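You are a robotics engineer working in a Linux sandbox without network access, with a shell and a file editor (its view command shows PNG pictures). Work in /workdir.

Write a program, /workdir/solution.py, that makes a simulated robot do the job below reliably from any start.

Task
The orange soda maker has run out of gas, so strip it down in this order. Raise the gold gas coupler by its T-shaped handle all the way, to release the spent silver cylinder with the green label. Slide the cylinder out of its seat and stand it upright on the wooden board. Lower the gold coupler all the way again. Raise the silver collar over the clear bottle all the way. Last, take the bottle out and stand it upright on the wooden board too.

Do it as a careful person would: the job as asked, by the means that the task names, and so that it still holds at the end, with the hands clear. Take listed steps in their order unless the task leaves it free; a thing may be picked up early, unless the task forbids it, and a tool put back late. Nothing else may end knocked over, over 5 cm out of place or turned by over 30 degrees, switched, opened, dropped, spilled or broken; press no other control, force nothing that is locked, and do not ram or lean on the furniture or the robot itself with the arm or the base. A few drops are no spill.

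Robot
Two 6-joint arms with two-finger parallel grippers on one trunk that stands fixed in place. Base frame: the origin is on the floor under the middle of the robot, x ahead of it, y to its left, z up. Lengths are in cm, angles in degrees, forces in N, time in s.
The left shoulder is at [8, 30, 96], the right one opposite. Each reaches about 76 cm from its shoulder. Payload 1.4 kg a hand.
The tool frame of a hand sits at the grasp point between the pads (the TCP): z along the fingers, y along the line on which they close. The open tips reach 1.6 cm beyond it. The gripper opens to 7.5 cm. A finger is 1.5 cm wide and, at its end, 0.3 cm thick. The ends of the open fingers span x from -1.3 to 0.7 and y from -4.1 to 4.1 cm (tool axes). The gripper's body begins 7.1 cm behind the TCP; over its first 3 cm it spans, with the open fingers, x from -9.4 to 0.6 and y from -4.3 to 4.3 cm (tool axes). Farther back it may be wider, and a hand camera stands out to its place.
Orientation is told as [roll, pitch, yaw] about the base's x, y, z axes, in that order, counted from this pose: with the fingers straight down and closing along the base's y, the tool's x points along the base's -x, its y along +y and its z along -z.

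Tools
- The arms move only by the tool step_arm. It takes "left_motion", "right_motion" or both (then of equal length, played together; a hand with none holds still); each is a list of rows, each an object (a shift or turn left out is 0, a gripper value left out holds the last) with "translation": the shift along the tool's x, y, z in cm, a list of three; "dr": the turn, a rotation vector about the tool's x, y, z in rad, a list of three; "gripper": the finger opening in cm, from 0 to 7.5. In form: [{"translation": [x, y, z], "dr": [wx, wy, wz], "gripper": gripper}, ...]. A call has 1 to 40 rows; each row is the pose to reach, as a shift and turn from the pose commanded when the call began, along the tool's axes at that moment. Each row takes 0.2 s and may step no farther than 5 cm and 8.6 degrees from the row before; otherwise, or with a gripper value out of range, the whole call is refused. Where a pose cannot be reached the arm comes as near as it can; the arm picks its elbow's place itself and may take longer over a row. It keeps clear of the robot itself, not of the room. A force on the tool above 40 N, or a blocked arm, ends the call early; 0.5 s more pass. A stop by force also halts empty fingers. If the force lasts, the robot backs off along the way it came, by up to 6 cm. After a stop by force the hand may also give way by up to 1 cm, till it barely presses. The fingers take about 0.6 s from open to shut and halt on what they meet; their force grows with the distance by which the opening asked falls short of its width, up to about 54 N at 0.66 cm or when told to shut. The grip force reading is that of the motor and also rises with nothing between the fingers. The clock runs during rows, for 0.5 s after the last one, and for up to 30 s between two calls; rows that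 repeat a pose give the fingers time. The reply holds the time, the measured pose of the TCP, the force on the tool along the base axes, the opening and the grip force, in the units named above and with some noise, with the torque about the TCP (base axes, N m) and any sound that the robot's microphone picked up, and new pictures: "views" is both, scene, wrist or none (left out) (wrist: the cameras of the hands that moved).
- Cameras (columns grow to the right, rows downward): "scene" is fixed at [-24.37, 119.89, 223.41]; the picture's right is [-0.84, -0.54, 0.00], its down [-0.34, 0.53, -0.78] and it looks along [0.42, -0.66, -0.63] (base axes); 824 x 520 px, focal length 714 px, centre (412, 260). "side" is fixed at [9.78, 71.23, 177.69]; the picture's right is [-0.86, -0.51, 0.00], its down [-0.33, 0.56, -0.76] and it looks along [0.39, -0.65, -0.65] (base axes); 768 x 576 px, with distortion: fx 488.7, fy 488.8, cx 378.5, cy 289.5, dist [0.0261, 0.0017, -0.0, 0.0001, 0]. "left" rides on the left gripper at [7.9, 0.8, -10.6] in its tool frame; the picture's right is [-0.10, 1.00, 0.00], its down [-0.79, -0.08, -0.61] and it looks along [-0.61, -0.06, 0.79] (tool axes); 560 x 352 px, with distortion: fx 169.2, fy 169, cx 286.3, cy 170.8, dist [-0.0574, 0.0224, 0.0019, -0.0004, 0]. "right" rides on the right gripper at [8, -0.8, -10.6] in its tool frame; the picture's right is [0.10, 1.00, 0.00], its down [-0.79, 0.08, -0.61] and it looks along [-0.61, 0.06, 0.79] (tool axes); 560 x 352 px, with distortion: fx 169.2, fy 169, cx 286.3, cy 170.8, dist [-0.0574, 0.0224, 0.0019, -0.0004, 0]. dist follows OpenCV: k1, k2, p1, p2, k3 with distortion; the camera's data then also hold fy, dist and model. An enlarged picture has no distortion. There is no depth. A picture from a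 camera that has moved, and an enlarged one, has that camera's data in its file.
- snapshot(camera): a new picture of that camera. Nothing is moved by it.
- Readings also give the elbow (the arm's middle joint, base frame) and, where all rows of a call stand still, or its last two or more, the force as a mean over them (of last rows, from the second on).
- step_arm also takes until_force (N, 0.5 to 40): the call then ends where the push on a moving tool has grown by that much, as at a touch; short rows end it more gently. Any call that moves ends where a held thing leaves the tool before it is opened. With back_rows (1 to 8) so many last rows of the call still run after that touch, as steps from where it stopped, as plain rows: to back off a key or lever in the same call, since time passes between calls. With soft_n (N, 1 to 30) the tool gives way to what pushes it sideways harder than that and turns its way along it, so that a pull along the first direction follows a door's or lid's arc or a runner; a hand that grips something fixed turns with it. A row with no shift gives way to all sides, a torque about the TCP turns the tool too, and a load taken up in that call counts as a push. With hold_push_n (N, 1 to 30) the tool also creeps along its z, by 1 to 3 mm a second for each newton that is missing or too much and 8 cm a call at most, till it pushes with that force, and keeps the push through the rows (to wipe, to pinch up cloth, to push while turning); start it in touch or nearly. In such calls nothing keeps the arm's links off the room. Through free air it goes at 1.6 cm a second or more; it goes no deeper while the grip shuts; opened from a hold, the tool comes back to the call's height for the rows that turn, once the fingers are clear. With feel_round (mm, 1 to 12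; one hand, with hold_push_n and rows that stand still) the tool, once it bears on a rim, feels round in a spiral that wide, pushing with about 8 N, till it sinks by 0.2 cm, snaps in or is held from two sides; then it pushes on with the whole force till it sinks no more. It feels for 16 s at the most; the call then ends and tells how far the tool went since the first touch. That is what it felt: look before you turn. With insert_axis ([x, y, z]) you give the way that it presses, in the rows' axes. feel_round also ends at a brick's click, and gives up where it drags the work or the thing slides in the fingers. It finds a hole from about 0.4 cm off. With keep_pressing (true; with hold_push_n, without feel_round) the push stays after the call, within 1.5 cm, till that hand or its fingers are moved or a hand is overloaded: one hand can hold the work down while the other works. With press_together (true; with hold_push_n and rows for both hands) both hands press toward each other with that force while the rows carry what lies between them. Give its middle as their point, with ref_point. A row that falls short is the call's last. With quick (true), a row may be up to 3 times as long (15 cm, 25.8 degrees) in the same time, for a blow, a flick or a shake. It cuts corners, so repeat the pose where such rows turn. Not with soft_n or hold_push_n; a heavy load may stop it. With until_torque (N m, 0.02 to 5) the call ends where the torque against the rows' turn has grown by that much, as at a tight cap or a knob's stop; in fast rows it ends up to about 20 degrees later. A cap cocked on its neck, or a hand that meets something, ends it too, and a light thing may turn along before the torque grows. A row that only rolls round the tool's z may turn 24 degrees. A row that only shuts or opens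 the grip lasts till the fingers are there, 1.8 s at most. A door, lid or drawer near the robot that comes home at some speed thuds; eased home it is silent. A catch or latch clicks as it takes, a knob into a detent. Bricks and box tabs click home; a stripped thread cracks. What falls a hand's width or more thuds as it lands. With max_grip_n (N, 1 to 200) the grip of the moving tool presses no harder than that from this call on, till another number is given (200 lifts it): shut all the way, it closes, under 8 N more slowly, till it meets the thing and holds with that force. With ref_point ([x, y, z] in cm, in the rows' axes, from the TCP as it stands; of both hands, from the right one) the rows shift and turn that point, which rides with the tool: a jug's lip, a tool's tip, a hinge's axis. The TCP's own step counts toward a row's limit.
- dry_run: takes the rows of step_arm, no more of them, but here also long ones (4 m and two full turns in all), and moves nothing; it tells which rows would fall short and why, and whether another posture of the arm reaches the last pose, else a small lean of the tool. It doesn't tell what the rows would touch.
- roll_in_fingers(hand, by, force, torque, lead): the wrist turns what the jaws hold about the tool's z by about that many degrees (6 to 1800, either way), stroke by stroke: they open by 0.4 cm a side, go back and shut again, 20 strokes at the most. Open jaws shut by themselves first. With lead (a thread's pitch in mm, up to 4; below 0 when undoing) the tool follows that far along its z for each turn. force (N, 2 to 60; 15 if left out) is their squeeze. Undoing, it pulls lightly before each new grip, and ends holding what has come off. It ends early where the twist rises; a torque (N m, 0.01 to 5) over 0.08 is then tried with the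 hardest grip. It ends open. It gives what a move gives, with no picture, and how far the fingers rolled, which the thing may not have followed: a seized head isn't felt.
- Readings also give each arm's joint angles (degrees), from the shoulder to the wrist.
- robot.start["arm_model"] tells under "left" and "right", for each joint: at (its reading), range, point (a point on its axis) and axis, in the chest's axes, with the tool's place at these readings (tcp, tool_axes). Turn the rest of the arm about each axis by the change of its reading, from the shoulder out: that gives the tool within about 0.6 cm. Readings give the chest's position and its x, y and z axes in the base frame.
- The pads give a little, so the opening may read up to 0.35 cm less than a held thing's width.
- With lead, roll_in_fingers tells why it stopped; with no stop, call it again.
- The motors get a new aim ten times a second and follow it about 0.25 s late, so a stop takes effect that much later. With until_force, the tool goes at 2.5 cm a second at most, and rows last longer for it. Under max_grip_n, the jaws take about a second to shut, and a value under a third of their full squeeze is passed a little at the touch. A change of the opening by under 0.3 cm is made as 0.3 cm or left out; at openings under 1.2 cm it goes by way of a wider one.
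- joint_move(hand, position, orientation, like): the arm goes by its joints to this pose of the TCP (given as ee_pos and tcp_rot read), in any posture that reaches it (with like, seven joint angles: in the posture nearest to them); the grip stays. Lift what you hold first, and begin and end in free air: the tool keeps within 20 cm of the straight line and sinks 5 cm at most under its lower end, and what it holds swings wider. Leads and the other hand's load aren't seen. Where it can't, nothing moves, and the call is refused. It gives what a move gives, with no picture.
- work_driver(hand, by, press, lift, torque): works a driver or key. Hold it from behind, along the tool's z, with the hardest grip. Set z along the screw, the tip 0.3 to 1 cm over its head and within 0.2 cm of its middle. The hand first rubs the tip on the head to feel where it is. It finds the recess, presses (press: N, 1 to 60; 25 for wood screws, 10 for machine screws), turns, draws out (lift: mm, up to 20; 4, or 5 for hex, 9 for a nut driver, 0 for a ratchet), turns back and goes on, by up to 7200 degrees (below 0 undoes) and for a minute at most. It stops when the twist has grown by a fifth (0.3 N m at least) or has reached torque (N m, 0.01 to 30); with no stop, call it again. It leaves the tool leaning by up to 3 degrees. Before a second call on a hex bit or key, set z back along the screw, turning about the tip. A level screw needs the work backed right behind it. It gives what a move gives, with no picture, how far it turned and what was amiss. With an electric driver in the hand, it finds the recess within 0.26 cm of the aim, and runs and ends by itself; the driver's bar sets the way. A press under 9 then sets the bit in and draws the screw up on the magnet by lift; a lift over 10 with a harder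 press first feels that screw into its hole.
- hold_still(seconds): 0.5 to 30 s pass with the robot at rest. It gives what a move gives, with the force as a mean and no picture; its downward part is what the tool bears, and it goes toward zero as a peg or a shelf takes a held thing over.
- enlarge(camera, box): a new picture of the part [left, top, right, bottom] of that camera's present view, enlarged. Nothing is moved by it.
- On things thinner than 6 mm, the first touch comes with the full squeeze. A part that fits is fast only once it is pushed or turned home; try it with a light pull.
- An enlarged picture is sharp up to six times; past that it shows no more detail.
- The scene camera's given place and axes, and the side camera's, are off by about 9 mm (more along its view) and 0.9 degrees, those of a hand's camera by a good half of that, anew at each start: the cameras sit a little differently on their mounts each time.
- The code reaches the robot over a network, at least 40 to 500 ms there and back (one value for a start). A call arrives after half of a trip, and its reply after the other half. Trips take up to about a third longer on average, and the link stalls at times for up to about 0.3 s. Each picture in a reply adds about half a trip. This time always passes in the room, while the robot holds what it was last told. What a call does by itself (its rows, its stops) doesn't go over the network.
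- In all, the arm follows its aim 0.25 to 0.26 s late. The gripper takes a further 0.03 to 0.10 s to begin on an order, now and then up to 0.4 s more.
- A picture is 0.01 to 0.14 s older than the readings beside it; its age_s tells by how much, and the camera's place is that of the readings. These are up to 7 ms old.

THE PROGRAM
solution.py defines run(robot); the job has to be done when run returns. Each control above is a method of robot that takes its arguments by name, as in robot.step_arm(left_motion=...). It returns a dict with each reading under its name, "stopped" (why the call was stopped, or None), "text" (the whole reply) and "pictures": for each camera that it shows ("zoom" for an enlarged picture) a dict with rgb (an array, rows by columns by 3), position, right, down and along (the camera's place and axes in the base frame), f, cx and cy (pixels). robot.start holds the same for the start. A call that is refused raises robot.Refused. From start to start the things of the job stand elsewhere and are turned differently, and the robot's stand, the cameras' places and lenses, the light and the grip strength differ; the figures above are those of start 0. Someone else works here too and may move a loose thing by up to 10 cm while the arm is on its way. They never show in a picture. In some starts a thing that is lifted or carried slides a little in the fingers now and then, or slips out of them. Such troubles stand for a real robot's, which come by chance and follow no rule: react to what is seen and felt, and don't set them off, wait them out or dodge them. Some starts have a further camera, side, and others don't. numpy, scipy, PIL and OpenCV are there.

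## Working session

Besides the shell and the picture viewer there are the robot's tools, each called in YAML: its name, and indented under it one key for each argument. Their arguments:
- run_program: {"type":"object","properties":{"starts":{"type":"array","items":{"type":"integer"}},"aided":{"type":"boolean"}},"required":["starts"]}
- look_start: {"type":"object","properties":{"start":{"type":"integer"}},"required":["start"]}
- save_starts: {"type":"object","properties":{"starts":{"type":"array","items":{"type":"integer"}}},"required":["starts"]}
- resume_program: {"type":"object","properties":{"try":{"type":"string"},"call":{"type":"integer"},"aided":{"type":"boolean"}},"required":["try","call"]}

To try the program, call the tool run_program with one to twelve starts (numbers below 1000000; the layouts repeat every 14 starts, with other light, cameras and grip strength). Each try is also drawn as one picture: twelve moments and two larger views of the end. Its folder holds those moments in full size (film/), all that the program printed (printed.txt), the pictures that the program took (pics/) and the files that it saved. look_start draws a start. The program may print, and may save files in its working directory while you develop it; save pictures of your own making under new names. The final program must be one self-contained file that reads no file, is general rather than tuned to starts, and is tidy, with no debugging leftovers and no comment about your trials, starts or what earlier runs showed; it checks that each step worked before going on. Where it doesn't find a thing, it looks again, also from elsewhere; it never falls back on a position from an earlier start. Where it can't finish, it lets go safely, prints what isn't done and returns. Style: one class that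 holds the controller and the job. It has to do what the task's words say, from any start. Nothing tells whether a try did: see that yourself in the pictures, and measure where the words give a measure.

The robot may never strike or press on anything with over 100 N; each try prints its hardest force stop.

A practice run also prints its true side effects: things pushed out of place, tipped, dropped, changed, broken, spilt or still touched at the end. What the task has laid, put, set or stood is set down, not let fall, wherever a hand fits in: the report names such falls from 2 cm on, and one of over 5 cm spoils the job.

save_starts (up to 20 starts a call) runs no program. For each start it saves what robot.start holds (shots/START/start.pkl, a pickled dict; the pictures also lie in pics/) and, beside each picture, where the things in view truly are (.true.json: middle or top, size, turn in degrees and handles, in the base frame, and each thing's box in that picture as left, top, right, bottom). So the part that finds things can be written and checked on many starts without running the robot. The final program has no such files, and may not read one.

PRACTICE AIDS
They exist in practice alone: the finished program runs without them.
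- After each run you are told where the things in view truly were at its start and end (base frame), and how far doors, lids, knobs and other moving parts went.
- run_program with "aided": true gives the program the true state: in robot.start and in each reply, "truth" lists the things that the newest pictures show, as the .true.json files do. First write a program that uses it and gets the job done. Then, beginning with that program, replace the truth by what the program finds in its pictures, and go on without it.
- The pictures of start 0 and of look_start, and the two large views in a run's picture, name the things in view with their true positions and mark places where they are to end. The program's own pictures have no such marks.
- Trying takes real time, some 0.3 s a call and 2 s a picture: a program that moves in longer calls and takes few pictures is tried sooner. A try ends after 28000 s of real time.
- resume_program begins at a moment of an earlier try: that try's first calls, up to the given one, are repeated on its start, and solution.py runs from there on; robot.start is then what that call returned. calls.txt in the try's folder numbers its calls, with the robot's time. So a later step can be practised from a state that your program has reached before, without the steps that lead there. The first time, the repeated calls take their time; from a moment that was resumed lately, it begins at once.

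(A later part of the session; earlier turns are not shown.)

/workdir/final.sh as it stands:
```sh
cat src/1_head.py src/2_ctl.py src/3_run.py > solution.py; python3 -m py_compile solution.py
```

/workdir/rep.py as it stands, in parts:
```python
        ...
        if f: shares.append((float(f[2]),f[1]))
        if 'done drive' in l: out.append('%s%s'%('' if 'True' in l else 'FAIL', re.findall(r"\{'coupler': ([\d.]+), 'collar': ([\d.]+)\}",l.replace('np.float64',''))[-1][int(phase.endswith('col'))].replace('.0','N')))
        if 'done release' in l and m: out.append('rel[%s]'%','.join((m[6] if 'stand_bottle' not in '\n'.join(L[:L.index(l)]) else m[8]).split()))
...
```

run_program:
  starts: [148,112,113,114,115,116,117,118,119,121,122,123]
  aided: true

```text
start 148: the program ran to its end; ended at 490 s after 222 calls; force stops 1, the hardest at 40 N; side effects: none; picture: runs/051_start148/film.png
truly, at the start (base frame, cm): gas coupler middle [60.7, -22.5, 121.3], slid to -0.0 (shut 0.0, open 5.2); gas cylinder middle [63.0, -22.5, 106.2], turned 180.0 degrees; wooden board middle [60.6, 20.7, 92.1], turned -90.0 degrees; soda maker collar middle [63.0, -6.6, 116.6], slid to 4.5 (shut 0.0, open 4.5); soda bottle middle [63.0, -7.8, 103.8], turned 180.0 degrees; milk jug middle [65.3, 47.1, 96.0], turned -80.0 degrees; dish cloth middle [58.2, -58.2, 91.1], its own corners [[48.8, -48.4, 91.1], [48.3, -67.1, 91.1], [67.1, -67.7, 91.1], [67.6, -49.1, 91.1]], 100% lying open; cutlery drawer middle [70.7, 18.0, 77.1], slid to 0.0 (shut 0.0, open 41.0); soda maker middle [63.0, -14.0, 109.5], turned 180.0 degrees; candle drawer middle [70.4, -47.0, 76.9], slid to 0.0 (shut 0.0, open 41.0); ice drawer middle [73.0, -48.0, 95.5], slid to 0.0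 (shut 0.0, open 14.0); ice button middle [67.5, -42.0, 113.0], slid to -0.0 (shut 0.0, open 0.2); wrapping drawer middle [70.7, 18.0, 61.2], slid to 0.0 (shut 0.0, open 41.0)
truly, at the end (base frame, cm): gas coupler middle [60.3, -20.6, 121.3], slid to -0.0 (shut 0.0, open 5.2); gas cylinder middle [66.2, 24.9, 106.8], turned -164.0 degrees; wooden board middle [60.6, 20.7, 92.1], turned -90.0 degrees; soda maker collar middle [63.4, -4.8, 121.1], slid to 0.01 (shut 0.0, open 4.5); soda bottle middle [57.6, 13.0, 104.4], turned 168.0 degrees
truly, parts that move: gas coupler slides from 0 (shut) to 52 (open) mm: -0 at the start, -0 to 52 on the way, -0 at the end; soda maker collar slides from 0 (shut) to 45 (open) mm: 45 at the start, 0 to 45 on the way, 0.1 at the end; cutlery drawer slides from 0 (shut) to 410 (open) mm: 0 at the start, 0 to 0 on the way, 0 at the end; candle drawer slides from 0 (shut) to 410 (open) mm: 0 at the start, 0 to 0 on the way, 0 at the end; ice drawer slides from 0 (shut) to 140 (open) mm: 0 at the start, 0 to 0 on the way, 0 at the end; ice button slides from 0 (shut) to 2 (open) mm: -0 at the start, -0 to -0 on the way, -0 at the end; wrapping drawer slides from 0 (shut) to 410 (open) mm: 0 at the start, 0 to 0 on the way, 0 at the end; fizz button slides from 0 (shut) to 2 (open) mm: -0 at the start, -0 to -0 on the way, -0 at the end
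Setback: the coupler stopped short
The soda maker is stripped down.

start 112: the program ran to its end; ended at 391 s after 193 calls; force stops 0; side effects: none; picture: runs/051_start112/film.png
truly, at the start (base frame, cm): gas coupler middle [60.7, -12.5, 121.3], slid to -0.0 (shut 0.0, open 5.2); gas cylinder middle [63.0, -12.5, 106.2], turned 180.0 degrees; wooden board middle [61.5, 29.6, 92.1], turned 94.0 degrees; soda maker collar middle [63.0, 3.4, 116.6], slid to 4.5 (shut 0.0, open 4.5); soda bottle middle [63.0, 2.2, 103.8], turned 180.0 degrees; dish cloth middle [58.2, -48.2, 91.1], its own corners [[48.8, -38.4, 91.1], [48.3, -57.1, 91.1], [67.1, -57.7, 91.1], [67.6, -39.1, 91.1]], 100% lying open; cutlery drawer middle [70.7, 28.0, 77.1], slid to 0.0 (shut 0.0, open 41.0); candle drawer middle [70.4, -37.0, 76.9], slid to 0.0 (shut 0.0, open 41.0); ice drawer middle [73.0, -38.0, 95.5], slid to 0.0 (shut 0.0, open 14.0); ice button middle [67.5, -32.0, 113.0], slid to -0.0 (shut 0.0, open 0.2); milk jug middle [65.3, 57.1, 96.0], turned -80.0 degrees; soda maker middle [63.0, -4.0, 109.5], turned 180.0 degrees; wrapping drawer middle [70.7, 28.0, 61.2], slid to 0.0 (shut 0.0, open 41.0); ice maker middle [84.0, -38.0, 104.5], turned -90.0 degrees
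truly, at the end (base frame, cm): gas coupler middle [60.6, -12.1, 121.3], slid to -0.0 (shut 0.0, open 5.2); gas cylinder middle [66.9, 34.9, 106.8], turned -158.0 degrees; wooden board middle [61.5, 29.6, 92.1], turned 94.0 degrees; soda maker collar middle [63.4, 3.7, 121.1], slid to 0.01 (shut 0.0, open 4.5); soda bottle middle [57.0, 21.3, 104.4], turned -179.0 degrees
truly, parts that move: gas coupler slides from 0 (shut) to 52 (open) mm: -0 at the start, -0 to 52 on the way, -0 at the end; soda maker collar slides from 0 (shut) to 45 (open) mm: 45 at the start, 0 to 45 on the way, 0.1 at the end; cutlery drawer slides from 0 (shut) to 410 (open) mm: 0 at the start, 0 to 0 on the way, 0 at the end; candle drawer slides from 0 (shut) to 410 (open) mm: 0 at the start, 0 to 0 on the way, 0 at the end; ice drawer slides from 0 (shut) to 140 (open) mm: 0 at the start, 0 to 0 on the way, 0 at the end; ice button slides from 0 (shut) to 2 (open) mm: -0 at the start, -0 to -0 on the way, -0 at the end; wrapping drawer slides from 0 (shut) to 410 (open) mm: 0 at the start, 0 to 0 on the way, 0 at the end; fizz button slides from 0 (shut) to 2 (open) mm: -0 at the start, -0 to -0 on the way, -0 at the end
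The soda maker is stripped down.

start 113: the program ran to its end; ended at 347 s after 194 calls; force stops 0; side effects: none; picture: runs/051_start113/film.png
truly, at the start (base frame, cm): gas coupler middle [55.7, -17.5, 121.3], slid to -0.0 (shut 0.0, open 5.2); gas cylinder middle [58.0, -17.5, 106.2], turned 180.0 degrees; wooden board middle [56.6, 26.9, 92.1], turned 179.0 degrees; soda maker collar middle [58.0, -1.6, 116.6], slid to 4.5 (shut 0.0, open 4.5); soda bottle middle [58.0, -2.8, 103.8], turned 180.0 degrees; dish cloth middle [53.2, -53.2, 91.1], its own corners [[43.8, -43.4, 91.1], [43.3, -62.1, 91.1], [62.1, -62.7, 91.1], [62.6, -44.1, 91.1]], 100% lying open; cutlery drawer middle [65.7, 23.0, 77.1], slid to 0.0 (shut 0.0, open 41.0); candle drawer middle [65.4, -42.0, 76.9], slid to 0.0 (shut 0.0, open 41.0); ice drawer middle [68.0, -43.0, 95.5], slid to 0.0 (shut 0.0, open 14.0); soda maker middle [58.0, -9.0, 109.5], turned 180.0 degrees; ice button middle [62.5, -37.0, 113.0], slid to -0.0 (shut 0.0, open 0.2); milk jug middle [60.3, 52.1, 96.0], turned -80.0 degrees; wrapping drawer middle [65.7, 23.0, 61.2], slid to 0.0 (shut 0.0, open 41.0)
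truly, at the end (base frame, cm): gas coupler middle [55.8, -17.5, 121.3], slid to -0.0 (shut 0.0, open 5.2); gas cylinder middle [65.9, 30.6, 106.8], turned -147.0 degrees; wooden board middle [56.6, 26.9, 92.1], turned 179.0 degrees; soda maker collar middle [58.3, -1.6, 121.1], slid to 0.01 (shut 0.0, open 4.5); soda bottle middle [51.9, 21.3, 104.4], turned 179.0 degrees; dish cloth middle [53.2, -53.2, 91.1], its own corners [[43.8, -43.4, 91.1], [43.3, -62.1, 91.1], [62.1, -62.7, 91.1], [62.6, -44.1, 91.1]], 100% lying open
truly, parts that move: gas coupler slides from 0 (shut) to 52 (open) mm: -0 at the start, -0 to 52 on the way, -0 at the end; soda maker collar slides from 0 (shut) to 45 (open) mm: 45 at the start, 0 to 45 on the way, 0.1 at the end; cutlery drawer slides from 0 (shut) to 410 (open) mm: 0 at the start, 0 to 0 on the way, 0 at the end; candle drawer slides from 0 (shut) to 410 (open) mm: 0 at the start, 0 to 0 on the way, 0 at the end; ice drawer slides from 0 (shut) to 140 (open) mm: 0 at the start, 0 to 0 on the way, 0 at the end; ice button slides from 0 (shut) to 2 (open) mm: -0 at the start, -0 to -0 on the way, -0 at the end; wrapping drawer slides from 0 (shut) to 410 (open) mm: 0 at the start, 0 to 0 on the way, 0 at the end; fizz button slides from 0 (shut) to 2 (open) mm: -0 at the start, -0 to -0 on the way, -0 at the end
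The soda maker is stripped down.

start 114: the program ran to its end; ended at 428 s after 218 calls; force stops 0; side effects: none; picture: runs/051_start114/film.png
truly, at the start (base frame, cm): gas coupler middle [60.7, -17.5, 121.3], slid to -0.0 (shut 0.0, open 5.2); gas cylinder middle [63.0, -17.5, 106.2], turned 180.0 degrees; wooden board middle [63.0, 23.4, 92.1], turned 2.0 degrees; soda maker collar middle [63.0, -1.6, 116.6], slid to 4.5 (shut 0.0, open 4.5); soda bottle middle [63.0, -2.8, 103.8], turned 180.0 degrees; dish cloth middle [58.2, -53.2, 91.1], its own corners [[48.8, -43.4, 91.1], [48.3, -62.1, 91.1], [67.1, -62.7, 91.1], [67.6, -44.1, 91.1]], 100% lying open; candle drawer middle [70.4, -42.0, 76.9], slid to 0.0 (shut 0.0, open 41.0); ice drawer middle [73.0, -43.0, 95.5], slid to 0.0 (shut 0.0, open 14.0); ice button middle [67.5, -37.0, 113.0], slid to -0.0 (shut 0.0, open 0.2); soda maker middle [63.0, -9.0, 109.5], turned 180.0 degrees; cutlery drawer middle [70.7, 23.0, 77.1], slid to 0.0 (shut 0.0, open 41.0); milk jug middle [65.3, 52.1, 96.0], turned -80.0 degrees
truly, at the end (base frame, cm): gas coupler middle [61.4, -16.9, 121.3], slid to -0.0 (shut 0.0, open 5.2); gas cylinder middle [66.3, 29.1, 106.8], turned -144.0 degrees; wooden board middle [63.0, 23.4, 92.1], turned 1.0 degrees; soda maker collar middle [63.4, -0.9, 121.1], slid to 0.01 (shut 0.0, open 4.5); soda bottle middle [55.9, 17.6, 104.4], turned 175.0 degrees
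truly, parts that move: gas coupler slides from 0 (shut) to 52 (open) mm: -0 at the start, -0 to 52 on the way, -0 at the end; soda maker collar slides from 0 (shut) to 45 (open) mm: 45 at the start, 0 to 45 on the way, 0.1 at the end; candle drawer slides from 0 (shut) to 410 (open) mm: 0 at the start, 0 to 0 on the way, 0 at the end; ice drawer slides from 0 (shut) to 140 (open) mm: 0 at the start, 0 to 0 on the way, 0 at the end; ice button slides from 0 (shut) to 2 (open) mm: -0 at the start, -0 to -0 on the way, -0 at the end; cutlery drawer slides from 0 (shut) to 410 (open) mm: 0 at the start, 0 to 0 on the way, 0 at the end; fizz button slides from 0 (shut) to 2 (open) mm: -0 at the start, -0 to -0 on the way, -0 at the end; froth button slides from 0 (shut) to 2 (open) mm: -0 at the start, -0 to -0 on the way, -0 at the end
Setback: stopped in row 17 (left hand): the held thing left the tool; the commanded pose is now the measured one
The soda maker is stripped down.

start 115: the program ran to its end; ended at 366 s after 195 calls; force stops 0; side effects: none; picture: runs/051_start115/film.png
truly, at the start (base frame, cm): gas coupler middle [60.7, -17.5, 121.3], slid to -0.0 (shut 0.0, open 5.2); gas cylinder middle [63.0, -17.5, 106.2], turned 180.0 degrees; wooden board middle [62.1, 24.8, 92.1], turned -180.0 degrees; soda maker collar middle [63.0, -1.6, 116.6], slid to 4.5 (shut 0.0, open 4.5); soda bottle middle [63.0, -2.8, 103.8], turned 180.0 degrees; dish cloth middle [58.2, -53.2, 91.1], its own corners [[48.8, -43.4, 91.1], [48.3, -62.1, 91.1], [67.1, -62.7, 91.1], [67.6, -44.1, 91.1]], 100% lying open; candle drawer middle [70.4, -42.0, 76.9], slid to 0.0 (shut 0.0, open 41.0); ice drawer middle [73.0, -43.0, 95.5], slid to 0.0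 (shut 0.0, open 14.0); ice button middle [67.5, -37.0, 113.0], slid to -0.0 (shut 0.0, open 0.2); soda maker middle [63.0, -9.0, 109.5], turned 180.0 degrees; cutlery drawer middle [70.7, 23.0, 77.1], slid to 0.0 (shut 0.0, open 41.0); milk jug middle [65.3, 52.1, 96.0], turned -80.0 degrees
truly, at the end (base frame, cm): gas coupler middle [61.2, -16.7, 121.3], slid to -0.0 (shut 0.0, open 5.2); gas cylinder middle [67.5, 30.3, 106.8], turned -147.0 degrees; wooden board middle [62.1, 24.8, 92.1], turned -180.0 degrees; soda maker collar middle [63.6, -0.8, 121.1], slid to 0.01 (shut 0.0, open 4.5); soda bottle middle [56.5, 18.7, 104.4], turned 177.0 degrees
truly, parts that move: gas coupler slides from 0 (shut) to 52 (open) mm: -0 at the start, -0 to 52 on the way, -0 at the end; soda maker collar slides from 0 (shut) to 45 (open) mm: 45 at the start, 0 to 45 on the way, 0.1 at the end; candle drawer slides from 0 (shut) to 410 (open) mm: 0 at the start, 0 to 0 on the way, 0 at the end; ice drawer slides from 0 (shut) to 140 (open) mm: 0 at the start, 0 to 0 on the way, 0 at the end; ice button slides from 0 (shut) to 2 (open) mm: -0 at the start, -0 to -0 on the way, -0 at the end; cutlery drawer slides from 0 (shut) to 410 (open) mm: 0 at the start, 0 to 0 on the way, 0 at the end; fizz button slides from 0 (shut) to 2 (open) mm: -0 at the start, -0 to -0 on the way, -0 at the end; froth button slides from 0 (shut) to 2 (open) mm: -0 at the start, -0 to -0 on the way, -0 at the end
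The soda maker is stripped down.

start 116: the program ran to its end; ended at 395 s after 209 calls; force stops 4, the hardest at 40 N; side effects: none; picture: runs/051_start116/film.png
truly, at the start (base frame, cm): gas coupler middle [65.7, -12.5, 121.3], slid to -0.0 (shut 0.0, open 5.2); gas cylinder middle [68.0, -12.5, 106.2], turned 180.0 degrees; wooden board middle [67.7, 29.8, 92.1], turned 179.0 degrees; soda maker collar middle [68.0, 3.4, 116.6], slid to 4.5 (shut 0.0, open 4.5); soda bottle middle [68.0, 2.2, 103.8], turned 180.0 degrees; dish cloth middle [63.2, -48.2, 91.1], its own corners [[53.8, -38.4, 91.1], [53.3, -57.1, 91.1], [72.1, -57.7, 91.1], [72.6, -39.1, 91.1]], 100% lying open; cutlery drawer middle [75.7, 28.0, 77.1], slid to 0.0 (shut 0.0, open 41.0); candle drawer middle [75.4, -37.0, 76.9], slid to 0.0 (shut 0.0, open 41.0); ice drawer middle [78.0, -38.0, 95.5], slid to 0.0 (shut 0.0, open 14.0); ice button middle [72.5, -32.0, 113.0], slid to -0.0 (shut 0.0, open 0.2); milk jug middle [70.3, 57.1, 96.0], turned -80.0 degrees; soda maker middle [68.0, -4.0, 109.5], turned 180.0 degrees
truly, at the end (base frame, cm): gas coupler middle [65.3, -10.8, 121.3], slid to -0.0 (shut 0.0, open 5.2); gas cylinder middle [68.9, 34.0, 106.8], turned -164.0 degrees; wooden board middle [67.7, 29.8, 92.1], turned 179.0 degrees; soda maker collar middle [67.0, 5.2, 121.1], slid to 0.01 (shut 0.0, open 4.5); soda bottle middle [57.6, 23.9, 104.4], turned -178.0 degrees
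truly, parts that move: gas coupler slides from 0 (shut) to 52 (open) mm: -0 at the start, -0 to 52 on the way, -0 at the end; soda maker collar slides from 0 (shut) to 45 (open) mm: 45 at the start, 0 to 45 on the way, 0.1 at the end; cutlery drawer slides from 0 (shut) to 410 (open) mm: 0 at the start, 0 to 0 on the way, 0 at the end; candle drawer slides from 0 (shut) to 410 (open) mm: 0 at the start, 0 to 0 on the way, 0 at the end; ice drawer slides from 0 (shut) to 140 (open) mm: 0 at the start, 0 to 0 on the way, 0 at the end; ice button slides from 0 (shut) to 2 (open) mm: -0 at the start, -0 to -0 on the way, -0 at the end; fizz button slides from 0 (shut) to 2 (open) mm: -0 at the start, -0 to -0 on the way, -0 at the end; froth button slides from 0 (shut) to 2 (open) mm: -0 at the start, -0 to -0 on the way, -0 at the end
The soda maker is stripped down.

start 117: the program ran to its end; ended at 474 s after 200 calls; force stops 1, the hardest at 40 N; side effects: none; picture: runs/051_start117/film.png
truly, at the start (base frame, cm): gas coupler middle [60.7, -12.5, 121.3], slid to -0.0 (shut 0.0, open 5.2); gas cylinder middle [63.0, -12.5, 106.2], turned 180.0 degrees; wooden board middle [63.3, 30.1, 92.1], turned 87.0 degrees; soda maker collar middle [63.0, 3.4, 116.6], slid to 4.5 (shut 0.0, open 4.5); soda bottle middle [63.0, 2.2, 103.8], turned 180.0 degrees; dish cloth middle [58.2, -48.2, 91.1], its own corners [[48.8, -38.4, 91.1], [48.3, -57.1, 91.1], [67.1, -57.7, 91.1], [67.6, -39.1, 91.1]], 100% lying open; cutlery drawer middle [70.7, 28.0, 77.1], slid to 0.0 (shut 0.0, open 41.0); candle drawer middle [70.4, -37.0, 76.9], slid to 0.0 (shut 0.0, open 41.0); ice drawer middle [73.0, -38.0, 95.5], slid to 0.0 (shut 0.0, open 14.0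); ice button middle [67.5, -32.0, 113.0], slid to -0.0 (shut 0.0, open 0.2); milk jug middle [65.3, 57.1, 96.0], turned -80.0 degrees; wrapping drawer middle [70.7, 28.0, 61.2], slid to 0.0 (shut 0.0, open 41.0); soda maker middle [63.0, -4.0, 109.5], turned 180.0 degrees; ice maker middle [84.0, -38.0, 104.5], turned -90.0 degrees
truly, at the end (base frame, cm): gas coupler middle [61.5, -11.1, 121.3], slid to -0.0 (shut 0.0, open 5.2); gas cylinder middle [68.3, 35.3, 106.8], turned -155.0 degrees; wooden board middle [63.3, 30.1, 92.1], turned 87.0 degrees; soda maker collar middle [63.2, 4.9, 121.1], slid to 0.01 (shut 0.0, open 4.5); soda bottle middle [56.6, 22.3, 104.4], turned -178.0 degrees
truly, parts that move: gas coupler slides from 0 (shut) to 52 (open) mm: -0 at the start, -0 to 52 on the way, -0 at the end; soda maker collar slides from 0 (shut) to 45 (open) mm: 45 at the start, -0 to 45 on the way, 0.1 at the end; cutlery drawer slides from 0 (shut) to 410 (open) mm: 0 at the start, 0 to 0 on the way, 0 at the end; candle drawer slides from 0 (shut) to 410 (open) mm: 0 at the start, 0 to 0 on the way, 0 at the end; ice drawer slides from 0 (shut) to 140 (open) mm: 0 at the start, 0 to 0 on the way, 0 at the end; ice button slides from 0 (shut) to 2 (open) mm: -0 at the start, -0 to -0 on the way, -0 at the end; wrapping drawer slides from 0 (shut) to 410 (open) mm: 0 at the start, 0 to 0 on the way, 0 at the end; fizz button slides from 0 (shut) to 2 (open) mm: -0 at the start, -0 to -0 on the way, -0 at the end
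The soda maker is stripped down.

start 118: the program ran to its end; ended at 459 s after 201 calls; force stops 3, the hardest at 40 N; side effects: none; picture: runs/051_start118/film.png
truly, at the start (base frame, cm): gas coupler middle [60.7, -17.5, 121.3], slid to -0.0 (shut 0.0, open 5.2); gas cylinder middle [63.0, -17.5, 106.2], turned 180.0 degrees; wooden board middle [61.6, 24.7, 92.1], turned -177.0 degrees; soda maker collar middle [63.0, -1.6, 116.6], slid to 4.5 (shut 0.0, open 4.5); soda bottle middle [63.0, -2.8, 103.8], turned 180.0 degrees; dish cloth middle [58.2, -53.2, 91.1], its own corners [[48.8, -43.4, 91.1], [48.3, -62.1, 91.1], [67.1, -62.7, 91.1], [67.6, -44.1, 91.1]], 100% lying open; candle drawer middle [70.4, -42.0, 76.9], slid to 0.0 (shut 0.0, open 41.0); ice drawer middle [73.0, -43.0, 95.5], slid to 0.0 (shut 0.0, open 14.0); ice button middle [67.5, -37.0, 113.0], slid to -0.0 (shut 0.0, open 0.2); soda maker middle [63.0, -9.0, 109.5], turned 180.0 degrees; milk jug middle [65.3, 52.1, 96.0], turned -80.0 degrees; cutlery drawer middle [70.7, 23.0, 77.1], slid to 0.0 (shut 0.0, open 41.0)
truly, at the end (base frame, cm): gas coupler middle [59.9, -17.7, 121.3], slid to -0.0 (shut 0.0, open 5.2); gas cylinder middle [66.5, 29.1, 106.8], turned -158.0 degrees; wooden board middle [61.6, 24.7, 92.1], turned -177.0 degrees; soda maker collar middle [63.1, -1.9, 121.1], slid to 0.01 (shut 0.0, open 4.5); soda bottle middle [56.0, 18.6, 104.4], turned 178.0 degrees
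truly, parts that move: gas coupler slides from 0 (shut) to 52 (open) mm: -0 at the start, -0 to 52 on the way, -0 at the end; soda maker collar slides from 0 (shut) to 45 (open) mm: 45 at the start, -0 to 45 on the way, 0.1 at the end; candle drawer slides from 0 (shut) to 410 (open) mm: 0 at the start, 0 to 0 on the way, 0 at the end; ice drawer slides from 0 (shut) to 140 (open) mm: 0 at the start, 0 to 0 on the way, 0 at the end; ice button slides from 0 (shut) to 2 (open) mm: -0 at the start, -0 to -0 on the way, -0 at the end; cutlery drawer slides from 0 (shut) to 410 (open) mm: 0 at the start, 0 to 0 on the way, 0 at the end; fizz button slides from 0 (shut) to 2 (open) mm: -0 at the start, -0 to -0 on the way, -0 at the end
The soda maker is stripped down.

start 119: the program ran to its end; ended at 375 s after 204 calls; force stops 0; side effects: none; picture: runs/051_start119/film.png
truly, at the start (base frame, cm): gas coupler middle [60.7, -17.5, 121.3], slid to -0.0 (shut 0.0, open 5.2); gas cylinder middle [63.0, -17.5, 106.2], turned 180.0 degrees; wooden board middle [62.2, 28.1, 92.1], turned 179.0 degrees; soda maker collar middle [63.0, -1.6, 116.6], slid to 4.5 (shut 0.0, open 4.5); soda bottle middle [63.0, -2.8, 103.8], turned 180.0 degrees; dish cloth middle [58.2, -53.2, 91.1], its own corners [[48.8, -43.4, 91.1], [48.3, -62.1, 91.1], [67.1, -62.7, 91.1], [67.6, -44.1, 91.1]], 100% lying open; candle drawer middle [70.4, -42.0, 76.9], slid to 0.0 (shut 0.0, open 41.0); ice drawer middle [73.0, -43.0, 95.5], slid to 0.0 (shut 0.0, open 14.0); ice button middle [67.5, -37.0, 113.0], slid to -0.0 (shut 0.0, open 0.2); soda maker middle [63.0, -9.0, 109.5], turned 180.0 degrees; milk jug middle [65.3, 52.1, 96.0], turned -80.0 degrees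; cutlery drawer middle [70.7, 23.0, 77.1], slid to 0.0 (shut 0.0, open 41.0)
truly, at the end (base frame, cm): gas coupler middle [60.2, -17.9, 121.3], slid to -0.0 (shut 0.0, open 5.2); gas cylinder middle [67.6, 29.0, 106.8], turned -153.0 degrees; wooden board middle [62.2, 28.1, 92.1], turned 179.0 degrees; soda maker collar middle [62.4, -2.0, 121.1], slid to 0.02 (shut 0.0, open 4.5); soda bottle middle [54.3, 22.3, 104.4], turned -180.0 degrees
truly, parts that move: gas coupler slides from 0 (shut) to 52 (open) mm: -0 at the start, -0 to 52 on the way, -0 at the end; soda maker collar slides from 0 (shut) to 45 (open) mm: 45 at the start, -0 to 45 on the way, 0.2 at the end; candle drawer slides from 0 (shut) to 410 (open) mm: 0 at the start, 0 to 0 on the way, 0 at the end; ice drawer slides from 0 (shut) to 140 (open) mm: 0 at the start, 0 to 0 on the way, 0 at the end; ice button slides from 0 (shut) to 2 (open) mm: -0 at the start, -0 to -0 on the way, -0 at the end; cutlery drawer slides from 0 (shut) to 410 (open) mm: 0 at the start, 0 to 0 on the way, 0 at the end; fizz button slides from 0 (shut) to 2 (open) mm: -0 at the start, -0 to -0 on the way, -0 at the end; froth button slides from 0 (shut) to 2 (open) mm: -0 at the start, -0 to -0 on the way, -0 at the end
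The soda maker is stripped down.

start 121: the program ran to its end; ended at 390 s after 202 calls; force stops 0; side effects: none; picture: runs/051_start121/film.png
truly, at the start (base frame, cm): gas coupler middle [50.7, -17.5, 121.3], slid to -0.0 (shut 0.0, open 5.2); gas cylinder middle [53.0, -17.5, 106.2], turned 180.0 degrees; wooden board middle [52.9, 25.5, 92.1], turned 89.0 degrees; soda maker collar middle [53.0, -1.6, 116.6], slid to 4.5 (shut 0.0, open 4.5); soda bottle middle [53.0, -2.8, 103.8], turned 180.0 degrees; dish cloth middle [48.2, -53.2, 91.1], its own corners [[38.8, -43.4, 91.1], [38.3, -62.1, 91.1], [57.1, -62.7, 91.1], [57.6, -44.1, 91.1]], 100% lying open; cutlery drawer middle [60.7, 23.0, 77.1], slid to 0.0 (shut 0.0, open 41.0); candle drawer middle [60.4, -42.0, 76.9], slid to 0.0 (shut 0.0, open 41.0); milk jug middle [55.3, 52.1, 96.0], turned -80.0 degrees; ice drawer middle [63.0, -43.0, 95.5], slid to 0.0 (shut 0.0, open 14.0); ice button middle [57.5, -37.0, 113.0], slid to -0.0 (shut 0.0, open 0.2); soda maker middle [53.0, -9.0, 109.5], turned 180.0 degrees; wrapping drawer middle [60.7, 23.0, 61.2], slid to 0.0 (shut 0.0, open 41.0); ice maker middle [74.0, -43.0, 104.5], turned -90.0 degrees
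truly, at the end (base frame, cm): gas coupler middle [50.7, -17.3, 121.3], slid to -0.0 (shut 0.0, open 5.2); gas cylinder middle [58.7, 30.3, 106.8], turned -144.0 degrees; wooden board middle [52.9, 25.5, 92.1], turned 89.0 degrees; soda maker collar middle [53.3, -1.4, 121.1], slid to 0.01 (shut 0.0, open 4.5); soda bottle middle [46.4, 15.4, 104.4], turned 169.0 degrees; dish cloth middle [48.2, -53.2, 91.1], its own corners [[38.8, -43.4, 91.1], [38.3, -62.1, 91.1], [57.1, -62.7, 91.1], [57.6, -44.1, 91.1]], 100% lying open; milk jug middle [55.3, 52.1, 96.0], turned -80.0 degrees
truly, parts that move: gas coupler slides from 0 (shut) to 52 (open) mm: -0 at the start, -0 to 52 on the way, -0 at the end; soda maker collar slides from 0 (shut) to 45 (open) mm: 45 at the start, 0 to 45 on the way, 0.1 at the end; cutlery drawer slides from 0 (shut) to 410 (open) mm: 0 at the start, 0 to 0 on the way, 0 at the end; candle drawer slides from 0 (shut) to 410 (open) mm: 0 at the start, 0 to 0 on the way, 0 at the end; ice drawer slides from 0 (shut) to 140 (open) mm: 0 at the start, 0 to 0 on the way, 0 at the end; ice button slides from 0 (shut) to 2 (open) mm: -0 at the start, -0 to -0 on the way, -0 at the end; wrapping drawer slides from 0 (shut) to 410 (open) mm: 0 at the start, 0 to 0 on the way, 0 at the end; fizz button slides from 0 (shut) to 2 (open) mm: -0 at the start, -0 to -0 on the way, -0 at the end
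The soda maker is stripped down.

start 122: the program ran to its end; ended at 382 s after 209 calls; force stops 6, the hardest at 40 N; side effects: none; picture: runs/051_start122/film.png
truly, at the start (base frame, cm): gas coupler middle [65.7, -12.5, 121.3], slid to -0.0 (shut 0.0, open 5.2); gas cylinder middle [68.0, -12.5, 106.2], turned 180.0 degrees; wooden board middle [64.1, 28.2, 92.1], turned -88.0 degrees; soda maker collar middle [68.0, 3.4, 116.6], slid to 4.5 (shut 0.0, open 4.5); soda bottle middle [68.0, 2.2, 103.8], turned 180.0 degrees; dish cloth middle [63.2, -48.2, 91.1], its own corners [[53.8, -38.4, 91.1], [53.3, -57.1, 91.1], [72.1, -57.7, 91.1], [72.6, -39.1, 91.1]], 100% lying open; cutlery drawer middle [75.7, 28.0, 77.1], slid to 0.0 (shut 0.0, open 41.0); candle drawer middle [75.4, -37.0, 76.9], slid to 0.0 (shut 0.0, open 41.0); ice drawer middle [78.0, -38.0, 95.5], slid to 0.0 (shut 0.0, open 14.0); ice button middle [72.5, -32.0, 113.0], slid to -0.0 (shut 0.0, open 0.2); milk jug middle [70.3, 57.1, 96.0], turned -80.0 degrees; soda maker middle [68.0, -4.0, 109.5], turned 180.0 degrees
truly, at the end (base frame, cm): gas coupler middle [65.3, -12.7, 121.3], slid to -0.0 (shut 0.0, open 5.2); gas cylinder middle [67.7, 33.7, 106.8], turned -160.0 degrees; wooden board middle [64.1, 28.2, 92.1], turned -88.0 degrees; soda maker collar middle [67.7, 3.2, 121.1], slid to 0.01 (shut 0.0, open 4.5); soda bottle middle [60.0, 20.6, 104.4], turned -180.0 degrees
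truly, parts that move: gas coupler slides from 0 (shut) to 52 (open) mm: -0 at the start, -0 to 52 on the way, -0 at the end; soda maker collar slides from 0 (shut) to 45 (open) mm: 45 at the start, -0 to 45 on the way, 0.1 at the end; cutlery drawer slides from 0 (shut) to 410 (open) mm: 0 at the start, 0 to 0 on the way, 0 at the end; candle drawer slides from 0 (shut) to 410 (open) mm: 0 at the start, 0 to 0 on the way, 0 at the end; ice drawer slides from 0 (shut) to 140 (open) mm: 0 at the start, 0 to 0 on the way, 0 at the end; ice button slides from 0 (shut) to 2 (open) mm: -0 at the start, -0 to -0 on the way, -0 at the end; fizz button slides from 0 (shut) to 2 (open) mm: -0 at the start, -0 to -0 on the way, -0 at the end; froth button slides from 0 (shut) to 2 (open) mm: -0 at the start, -0 to -0 on the way, -0 at the end
The soda maker is stripped down.

start 123: the program ran to its end; ended at 402 s after 202 calls; force stops 3, the hardest at 40 N; side effects: none; picture: runs/051_start123/film.png
truly, at the start (base frame, cm): gas coupler middle [60.7, -12.5, 121.3], slid to -0.0 (shut 0.0, open 5.2); gas cylinder middle [63.0, -12.5, 106.2], turned 180.0 degrees; wooden board middle [64.9, 28.8, 92.1], turned 94.0 degrees; soda maker collar middle [63.0, 3.4, 116.6], slid to 4.5 (shut 0.0, open 4.5); soda bottle middle [63.0, 2.2, 103.8], turned 180.0 degrees; dish cloth middle [58.2, -48.2, 91.1], its own corners [[48.8, -38.4, 91.1], [48.3, -57.1, 91.1], [67.1, -57.7, 91.1], [67.6, -39.1, 91.1]], 100% lying open; cutlery drawer middle [70.7, 28.0, 77.1], slid to 0.0 (shut 0.0, open 41.0); candle drawer middle [70.4, -37.0, 76.9], slid to 0.0 (shut 0.0, open 41.0); ice drawer middle [73.0, -38.0, 95.5], slid to 0.0 (shut 0.0, open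 14.0); ice button middle [67.5, -32.0, 113.0], slid to -0.0 (shut 0.0, open 0.2); milk jug middle [65.3, 57.1, 96.0], turned -80.0 degrees; soda maker middle [63.0, -4.0, 109.5], turned 180.0 degrees; wrapping drawer middle [70.7, 28.0, 61.2], slid to 0.0 (shut 0.0, open 41.0); ice maker middle [84.0, -38.0, 104.5], turned -90.0 degrees
truly, at the end (base frame, cm): gas coupler middle [59.6, -13.3, 121.3], slid to -0.0 (shut 0.0, open 5.2); gas cylinder middle [66.6, 32.7, 106.8], turned -160.0 degrees; wooden board middle [64.9, 28.8, 92.1], turned 94.0 degrees; soda maker collar middle [63.0, 2.4, 121.1], slid to 0.01 (shut 0.0, open 4.5); soda bottle middle [59.3, 19.1, 104.4], turned 178.0 degrees
truly, parts that move: gas coupler slides from 0 (shut) to 52 (open) mm: -0 at the start, -0 to 52 on the way, -0 at the end; soda maker collar slides from 0 (shut) to 45 (open) mm: 45 at the start, 0 to 45 on the way, 0.1 at the end; cutlery drawer slides from 0 (shut) to 410 (open) mm: 0 at the start, 0 to 0 on the way, 0 at the end; candle drawer slides from 0 (shut) to 410 (open) mm: 0 at the start, 0 to 0 on the way, 0 at the end; ice drawer slides from 0 (shut) to 140 (open) mm: 0 at the start, 0 to 0 on the way, 0 at the end; ice button slides from 0 (shut) to 2 (open) mm: -0 at the start, -0 to -0 on the way, -0 at the end; wrapping drawer slides from 0 (shut) to 410 (open) mm: 0 at the start, 0 to 0 on the way, 0 at the end; fizz button slides from 0 (shut) to 2 (open) mm: -0 at the start, -0 to -0 on the way, -0 at the end
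The soda maker is stripped down.
```

```bash
cd /workdir; python3 rep.py runs/051* | cut -c1-330; echo; awk '/>> drive right coupler/{n++; f=1} f{print} /seen/{f=0; if(n>=3) exit}' runs/051_start148/log.txt | grep -v '^[0-9]* [0-9]*s l ' | sed 's/  */ /g; s/\[ /[/g; s/ \]/]/g; s/\. / /g; s/\.\]/]/g; s/np.float64//g; s/; the commanded pose is now the measured one//; s/ col 4.*//' | cut -c1-200 | head -48
```

```text
051_start112 2camL 21N w12.6/2.1 rel[-11.5,7.4,-0.] rel[2.2,39.4,2.2] 21N 15N w12.6/2.3 rel[-7.1,24.8,2.2] | moved [0.2 0.3] yaw -2 | low ['125:0.54', '186:0.58', '020:0.59'] | touch []
051_start113 2camR 21N w12.8/2.1 rel[-11.1,7.1,-0.] rel[7.5,40.1,2.2] 21N 15N w12.8/2.1 rel[-6.8,30.2,2.2] | moved [0.2 0. ] yaw -1 | low ['129:0.55', '019:0.59', '126:0.61'] | touch []
051_start114 2camL 18N w12.8/2.1 rel[-11.5,6.7,-0.] SETBACK(stand_cylinder stopped in row 17 (left hand): ) rel[3.4,38.4,2.2] 21N 21N w12.8/2.5 rel[-7.2,26.,2.2] | moved [0.6 0.7] yaw 1 | low ['127:0.52', '124:0.57', '022:0.58'] | touch []
051_start115 2camO 24N w12.7/2.1 rel[-11.4,7.1,-0.] rel[4.,39.9,2.2] 24N 21N w12.7/2.6 rel[-7.6,26.9,2.2] | moved [0.6 0.7] yaw -1 | low ['103:0.56', '021:0.57', '049:0.59'] | touch []
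051_start116 2camL 21N w12.5/2.1 rel[-11.3,7.4,-0.] rel[-0.3,39.,2.2] 21N 24N w12.5/2.4 rel[-8.7,26.4,2.2] | moved [-0.8  1.8] yaw 2 | low ['051:0.58', '149:0.58', '134:0.59'] | touch []
051_start117 2camL 21N w12.8/2.1 rel[-11.7,6.8,-0.] rel[3.5,39.8,2.2] 21N 27N w12.8/2.2 rel[-6.,25.,2.2] | moved [0.5 1.5] yaw 2 | low ['013:0.49', '100:0.59', '170:0.59'] | touch []
051_start118 2camO 24N w12.5/2.1 rel[-11.2,6.7,-0.] rel[1.4,39.3,2.2] 24N 18N w12.5/2.3 rel[-8.2,27.5,2.2] | moved [-0.3 -0.3] yaw -3 | low ['187:0.59', '022:0.60', '053:0.60'] | touch []
051_start119 2camL 27N w12.8/2.1 rel[-11.,6.4,-0.] rel[4.7,39.3,2.2] 27N 15N w12.8/2.5 rel[-8.1,31.7,2.2] | moved [-0.6 -0.4] yaw 0 | low ['149:0.57', '190:0.58', '008:0.60'] | touch []
051_start121 2camO 21N w12.9/2.1 rel[-11.2,6.3,-0.] rel[4.7,39.8,2.2] 24N 24N w12.9/2.0 rel[-7.2,24.1,2.2] | moved [0.2 0.2] yaw -1 | low ['106:0.52', '109:0.52', '056:0.54'] | touch []
051_start122 2camL 24N w13.3/2.1 rel[-11.4,7.5,-0.] rel[-1.5,39.4,2.2] cyl q0.67 e0.3 24N 15N cyl q0.66 e0.2 w13.3/2.6 rel[-7.6,24.8,2.2] cyl q0.67 e0.3 | moved [-0.4 -0.2] yaw 0 | low ['056:0.59', '011:0.60', '068:0.60'] | touch []
051_start123 2camR 30N w12.8/2.1 rel[-11.5,6.2,-0.] rel[0.6,38.9,2.2] 30N 18N w12.8/2.3 rel[-4.9,23.8,2.2] | moved [-0.5 -1. ] yaw -4 | low ['149:0.57', '137:0.59', '146:0.59'] | touch []
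051_start148 2camO 24N w13.2/2.1 rel[-11.3,7.,-0.] rel[-1.6,39.2,2.2] 24N SETBACK(move_slider the coupler stopped short) 24N 21N w13.2/2.7 rel[-6.8,24.9,2.2] | moved [0.1 1.8] yaw -3 | low ['049:0.56', '166:0.56', '059:0.57'] | touch []

>> drive right coupler 5.2 left @29
30 56s r n12 [-4.5 -8.7 30] [55 0 -90] lag [-0.4 -0 1.9] F[5 -1 0] w1.13 | m[63 -13.9]t0 y-1 cp 0.01
31 60s r n11 [-4.5 -8.7 30] [55 0 -90] lag [-0.4 -0.1 2] F[5 0 0] w1.13 | m[63 -13.9]t0 y-1 cp 0.01
32 63s r n11 [-4.5 -8.6 30] [55 0 -90] lag [-0.3 -0.1 2] F[-3 2 -3] w1.13 | m[62.9 -13.8]t0 y-1 cp 0.02
33 66s r n11 [-4.5 -8.5 30] [55 0 -90] lag [-0.3 -0.2 2] F[4 0 0] w1.13 | m[62.9 -13.8]t0 y-1 cp 0.02
34 70s r n11 [-4.6 -8.4 30.2] [55 0 -90] lag [-0.2 -0.4 1.8] F[-2 1 -2] w1.13 | m[63 -13.7]t0 y-2 cp 0.26
35 73s r n11 [-4.7 -8.3 30.8] [55 0 -90] lag [-0.2 -0.5 1.4] F[1 0 1] w1.13 | m[63 -13.6]t0 y-3 cp 0.86
36 77s r n17 [-4.8 -8.3 32] [55 0 -90] lag [-0.2 -0.5 0.9] F[4 1 4] w1.13 | m[63 -13.7]t0 y-4 cp 2.04
37 82s r n17 [-4.8 -8.3 33.2] [55 -1 -90] lag [-0.1 -0.4 0.8] F[5 0 5] w1.17 | m[63.1 -13.9]t0 y-5 cp 3.31
38 86s r n17 [-5.1 -8.4 34.6] [54 -1 -90] lag [0 -0.3 0.7] F[7 1 5] w1.17 | m[63.1 -14]t0 y-6 cp 4.61
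39 90s r n17 [-5.2 -8.4 35.2] [55 0 -90] lag [0 -0.3 1.4] F[3 0 3] w1.13 | m[63.1 -14.2]t0 y-7 cp 5.2
40 92s r n4 [-5.2 -8.4 35.1] [55 0 -89] lag [0.1 -0.1 0.1] F[-3 -1 -2] w1.13 | m[63.1 -14.2]t0 y-7 cp 5.2
41 93s r n1 [-5.2 -8.4 35.1] [55 0 -89] lag [0.1 -0.1 0.5] F[-6 0 -7] w1.13 | m[63.1 -14.2]t0 y-7 cp 5.2
 done drive True {'coupler': (5.29), 'collar': 0.0} {'coupler': 24.0, 'collar': 6.0} | m[63.1 -14.2]t0 y-7 cp 5.2
42 95s r n1 [-5.2 -8.3 35.1] [56 0 -89] lag [0.1 -0.1 0.5] F[0 0 0] w3.04 | m[63.1 -14.2]t0 y-7 cp 5.2
43 97s r n8 [-11.1 -17.6 35.6] [55 0 -89] lag [-0.3 0.1 0.1] F[4 -1 2] w3.04 | m[63.1 -14.2]t0 y-7 cp 5.2
47 113s r n15 [-21.3 -18.8 20.1] [28 24 0] lag [0 -0.1 0] F[-2 2 -5] w3.04 | m[63.1 -14.2]t0 y-7 cp 5.2
48 114s r n1 [-21.3 -18.8 20.1] [28 24 0] lag [-0 -0.1 0] F[-2 1 -2] w7.49 | m[63.1 -14.2]t0 y-7 cp 5.2
49 115s r n1 [-21.3 -18.8 20.1] [28 24 0] lag [-0 -0.1 0] F[-1 1 -1] w7.49 | m[63.1 -14.2]t0 y-7 cp 5.2
 fit049_13 share 0.56 moved [-0.1 1.4 -0.3] [1.3 -1.3 -3.9] 0.2s
>> find_slider coupler @49
 seen 5.42 | m[63.1 -14.2]t0 y-7 cp 5.2
>> drive right coupler 0.0 @111
112 251s r n12 [-4.1 -8.4 33.2] [56 1 -89] lag [0.3 0.1 -0.3] F[-9 1 -1] w1.17 | m[63.1 -14.2]t0 y-7 cp 3.38
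113 254s r n12 [-3.7 -8.3 31] [56 1 -89] lag [-0.2 0.1 0.1] F[-4 0 -2] w1.17 | m[63.4 -14.1]t0 y-6 cp 1.18
114 258s r n12 [-3.7 -8.3 29.8] [55 0 -90] lag [-0.2 0.1 -0.9] F[2 0 1] w1.17 | m[63.4 -14.1]t0 y-6 cp -0.0
115 261s r n12 [-3.9 -8.2 29.7] [55 -1 -90] lag [-0.1 -0 -2] F[5 0 6] w1.17 | m[63.3 -14]t0 y-6 cp -0.0
116 262s r n2 [-3.9 -8.2 29.9] [55 -1 -90] lag [0 0 -0.1] F[5 -2 5] w1.17 | m[63.3 -14]t0 y-6 cp -0.0
117 263s r n1 [-3.9 -8.3 29.8] [55 -1 -90] lag [0 0.1 -0.5] F[1 0 4] w1.17 | m[63.3 -14]t0 y-6 cp -0.0
 done drive True {'coupler': (-0.1), 'collar': 0.0} {'coupler': 24.0, 'collar': 6.0} | m[63.3 -14]t0 y-6 cp -0.0
118 264s r n1 [-3.9 -8.2 29.6] [55 -1 -90] lag [0 0 -0.3] F[2 -1 3] w2.96 | m[63.4 -14.1]t0 y-6 cp -0.0
119 267s r n8 [-9.9 -17.1 29.1] [55 -1 -90] lag [-0.4 -0 0] F[2 0 2] w2.96 | m[63.4 -14.1]t0 y-6 cp -0.0
120 271s r n15 [-21.4 -19 19.8] [28 25 0] lag [0.1 -0.1 0.2] F[-1 0 -4] w2.96 | m[63.4 -14.1]t0 y-6 cp -0.0
121 272s r n1 [-21.4 -19.1 19.9] [28 25 0] lag [0.1 0 0.1] F[1 1 -1] w7.49 | m[63.4 -14.1]t0 y-6 cp -0.0
122 273s r n1 [-21.4 -19.1 19.9] [28 25 0] lag [0.1 0 0.1] F[0 0 0] w7.49 | m[63.4 -14.1]t0 y-6 cp -0.0
 fit122_45 share 0.57 moved [1.6 2.2 0.9] [-3.2 3.1 0.1] 0.2s
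>> find_slider coupler @122
 seen 1.06 | m[63.4 -14.1]t0 y-6 cp -0.0
>> drive right coupler 0.0 @136
137 305s r n12 [-4.2 -8.5 29.6] [55 -1 -89] lag [0.1 0.2 -2.1] F[-5 1 -1] w1.13 | m[63.4 -14]t0 y-6 cp -0.0
138 306s r n2 [-4.3 -8.5 29.7] [55 -1 -89] lag [0 0.1 -0.1] F[-3 0 0] w1.13 | m[63.5 -14]t0 y-6 cp 0.0
139 307s r n1 [-4.3 -8.5 29.7] [55 -1 -89] lag [0 0.1 -0.5] F[1 0 2] w1.13 | m[63.5 -14]t0 y-6 cp -0.0
 done drive True {'coupler': (-0.27), 'collar': 0.0} {'coupler': 24.0, 'collar': 6.0} | m[63.5 -14]t0 y-6 cp -0.0
140 309s r n1 [-4.3 -8.5 29.7] [56 -1 -90] lag [0 0 -0.5] F[1 0 2] w3.04 | m[63.4 -14]t0 y-6 cp -0.0
141 311s r n8 [-10.1 -17.5 28.7] [55 -1 -89] lag [-0.3 -0 0.3] F[5 -2 3] w3.04 | m[63.4 -14]t0 y-6 cp -0.0
142 315s r n15 [-21.4 -19 20.3] [28 25 0] lag [0.1 -0.1 0] F[-1 1 -4] w3.04 | m[63.4 -14]t0 y-6 cp -0.0
143 316s r n1 [-21.4 -19 20.2] [28 25 0] lag [0.1 -0.1 0.1] F[0 1 -1] w7.49 | m[63.4 -14]t0 y-6 cp -0.0
144 318s r n1 [-21.4 -19 20.2] [28 25 0] lag [0.1 -0.1 0.1] F[-1 0 -2] w7.49 | m[63.4 -14]t0 y-6 cp -0.0
```

```bash
cd /workdir && sh final.sh && cp solution.py solution_v9_final.py && tail -25 solution.py
```

```text
                 ("stand the bottle on the board", self.stand_bottle, not placed_well["bottle"])]
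        return [(words, action) for words, action, needed in steps if needed]

    def run(self):
        self.steer({hand: [frame([30, 30 * side, 100], hand_axes(0, 90)), self.park_pose(hand)]
                    for hand, side in self.SIDE.items()})
        self.parked = set(self.SIDE)
        for _ in range(self.MOST_ROUNDS):
            try:
                self.clear_hands()
                self.survey()
                steps = self.open_steps()
                if not steps:
                    print("The soda maker is stripped down.")
                    return
                steps[0][1]()
            except (Setback, self.robot.Refused) as setback:
                print("Setback:", setback)
        with suppress(Setback, self.robot.Refused):
            self.clear_hands()
        print("Not done:", "; ".join(words for words, _ in self.open_steps()))


def run(robot):
    SodaMakerJob(robot).run()
```

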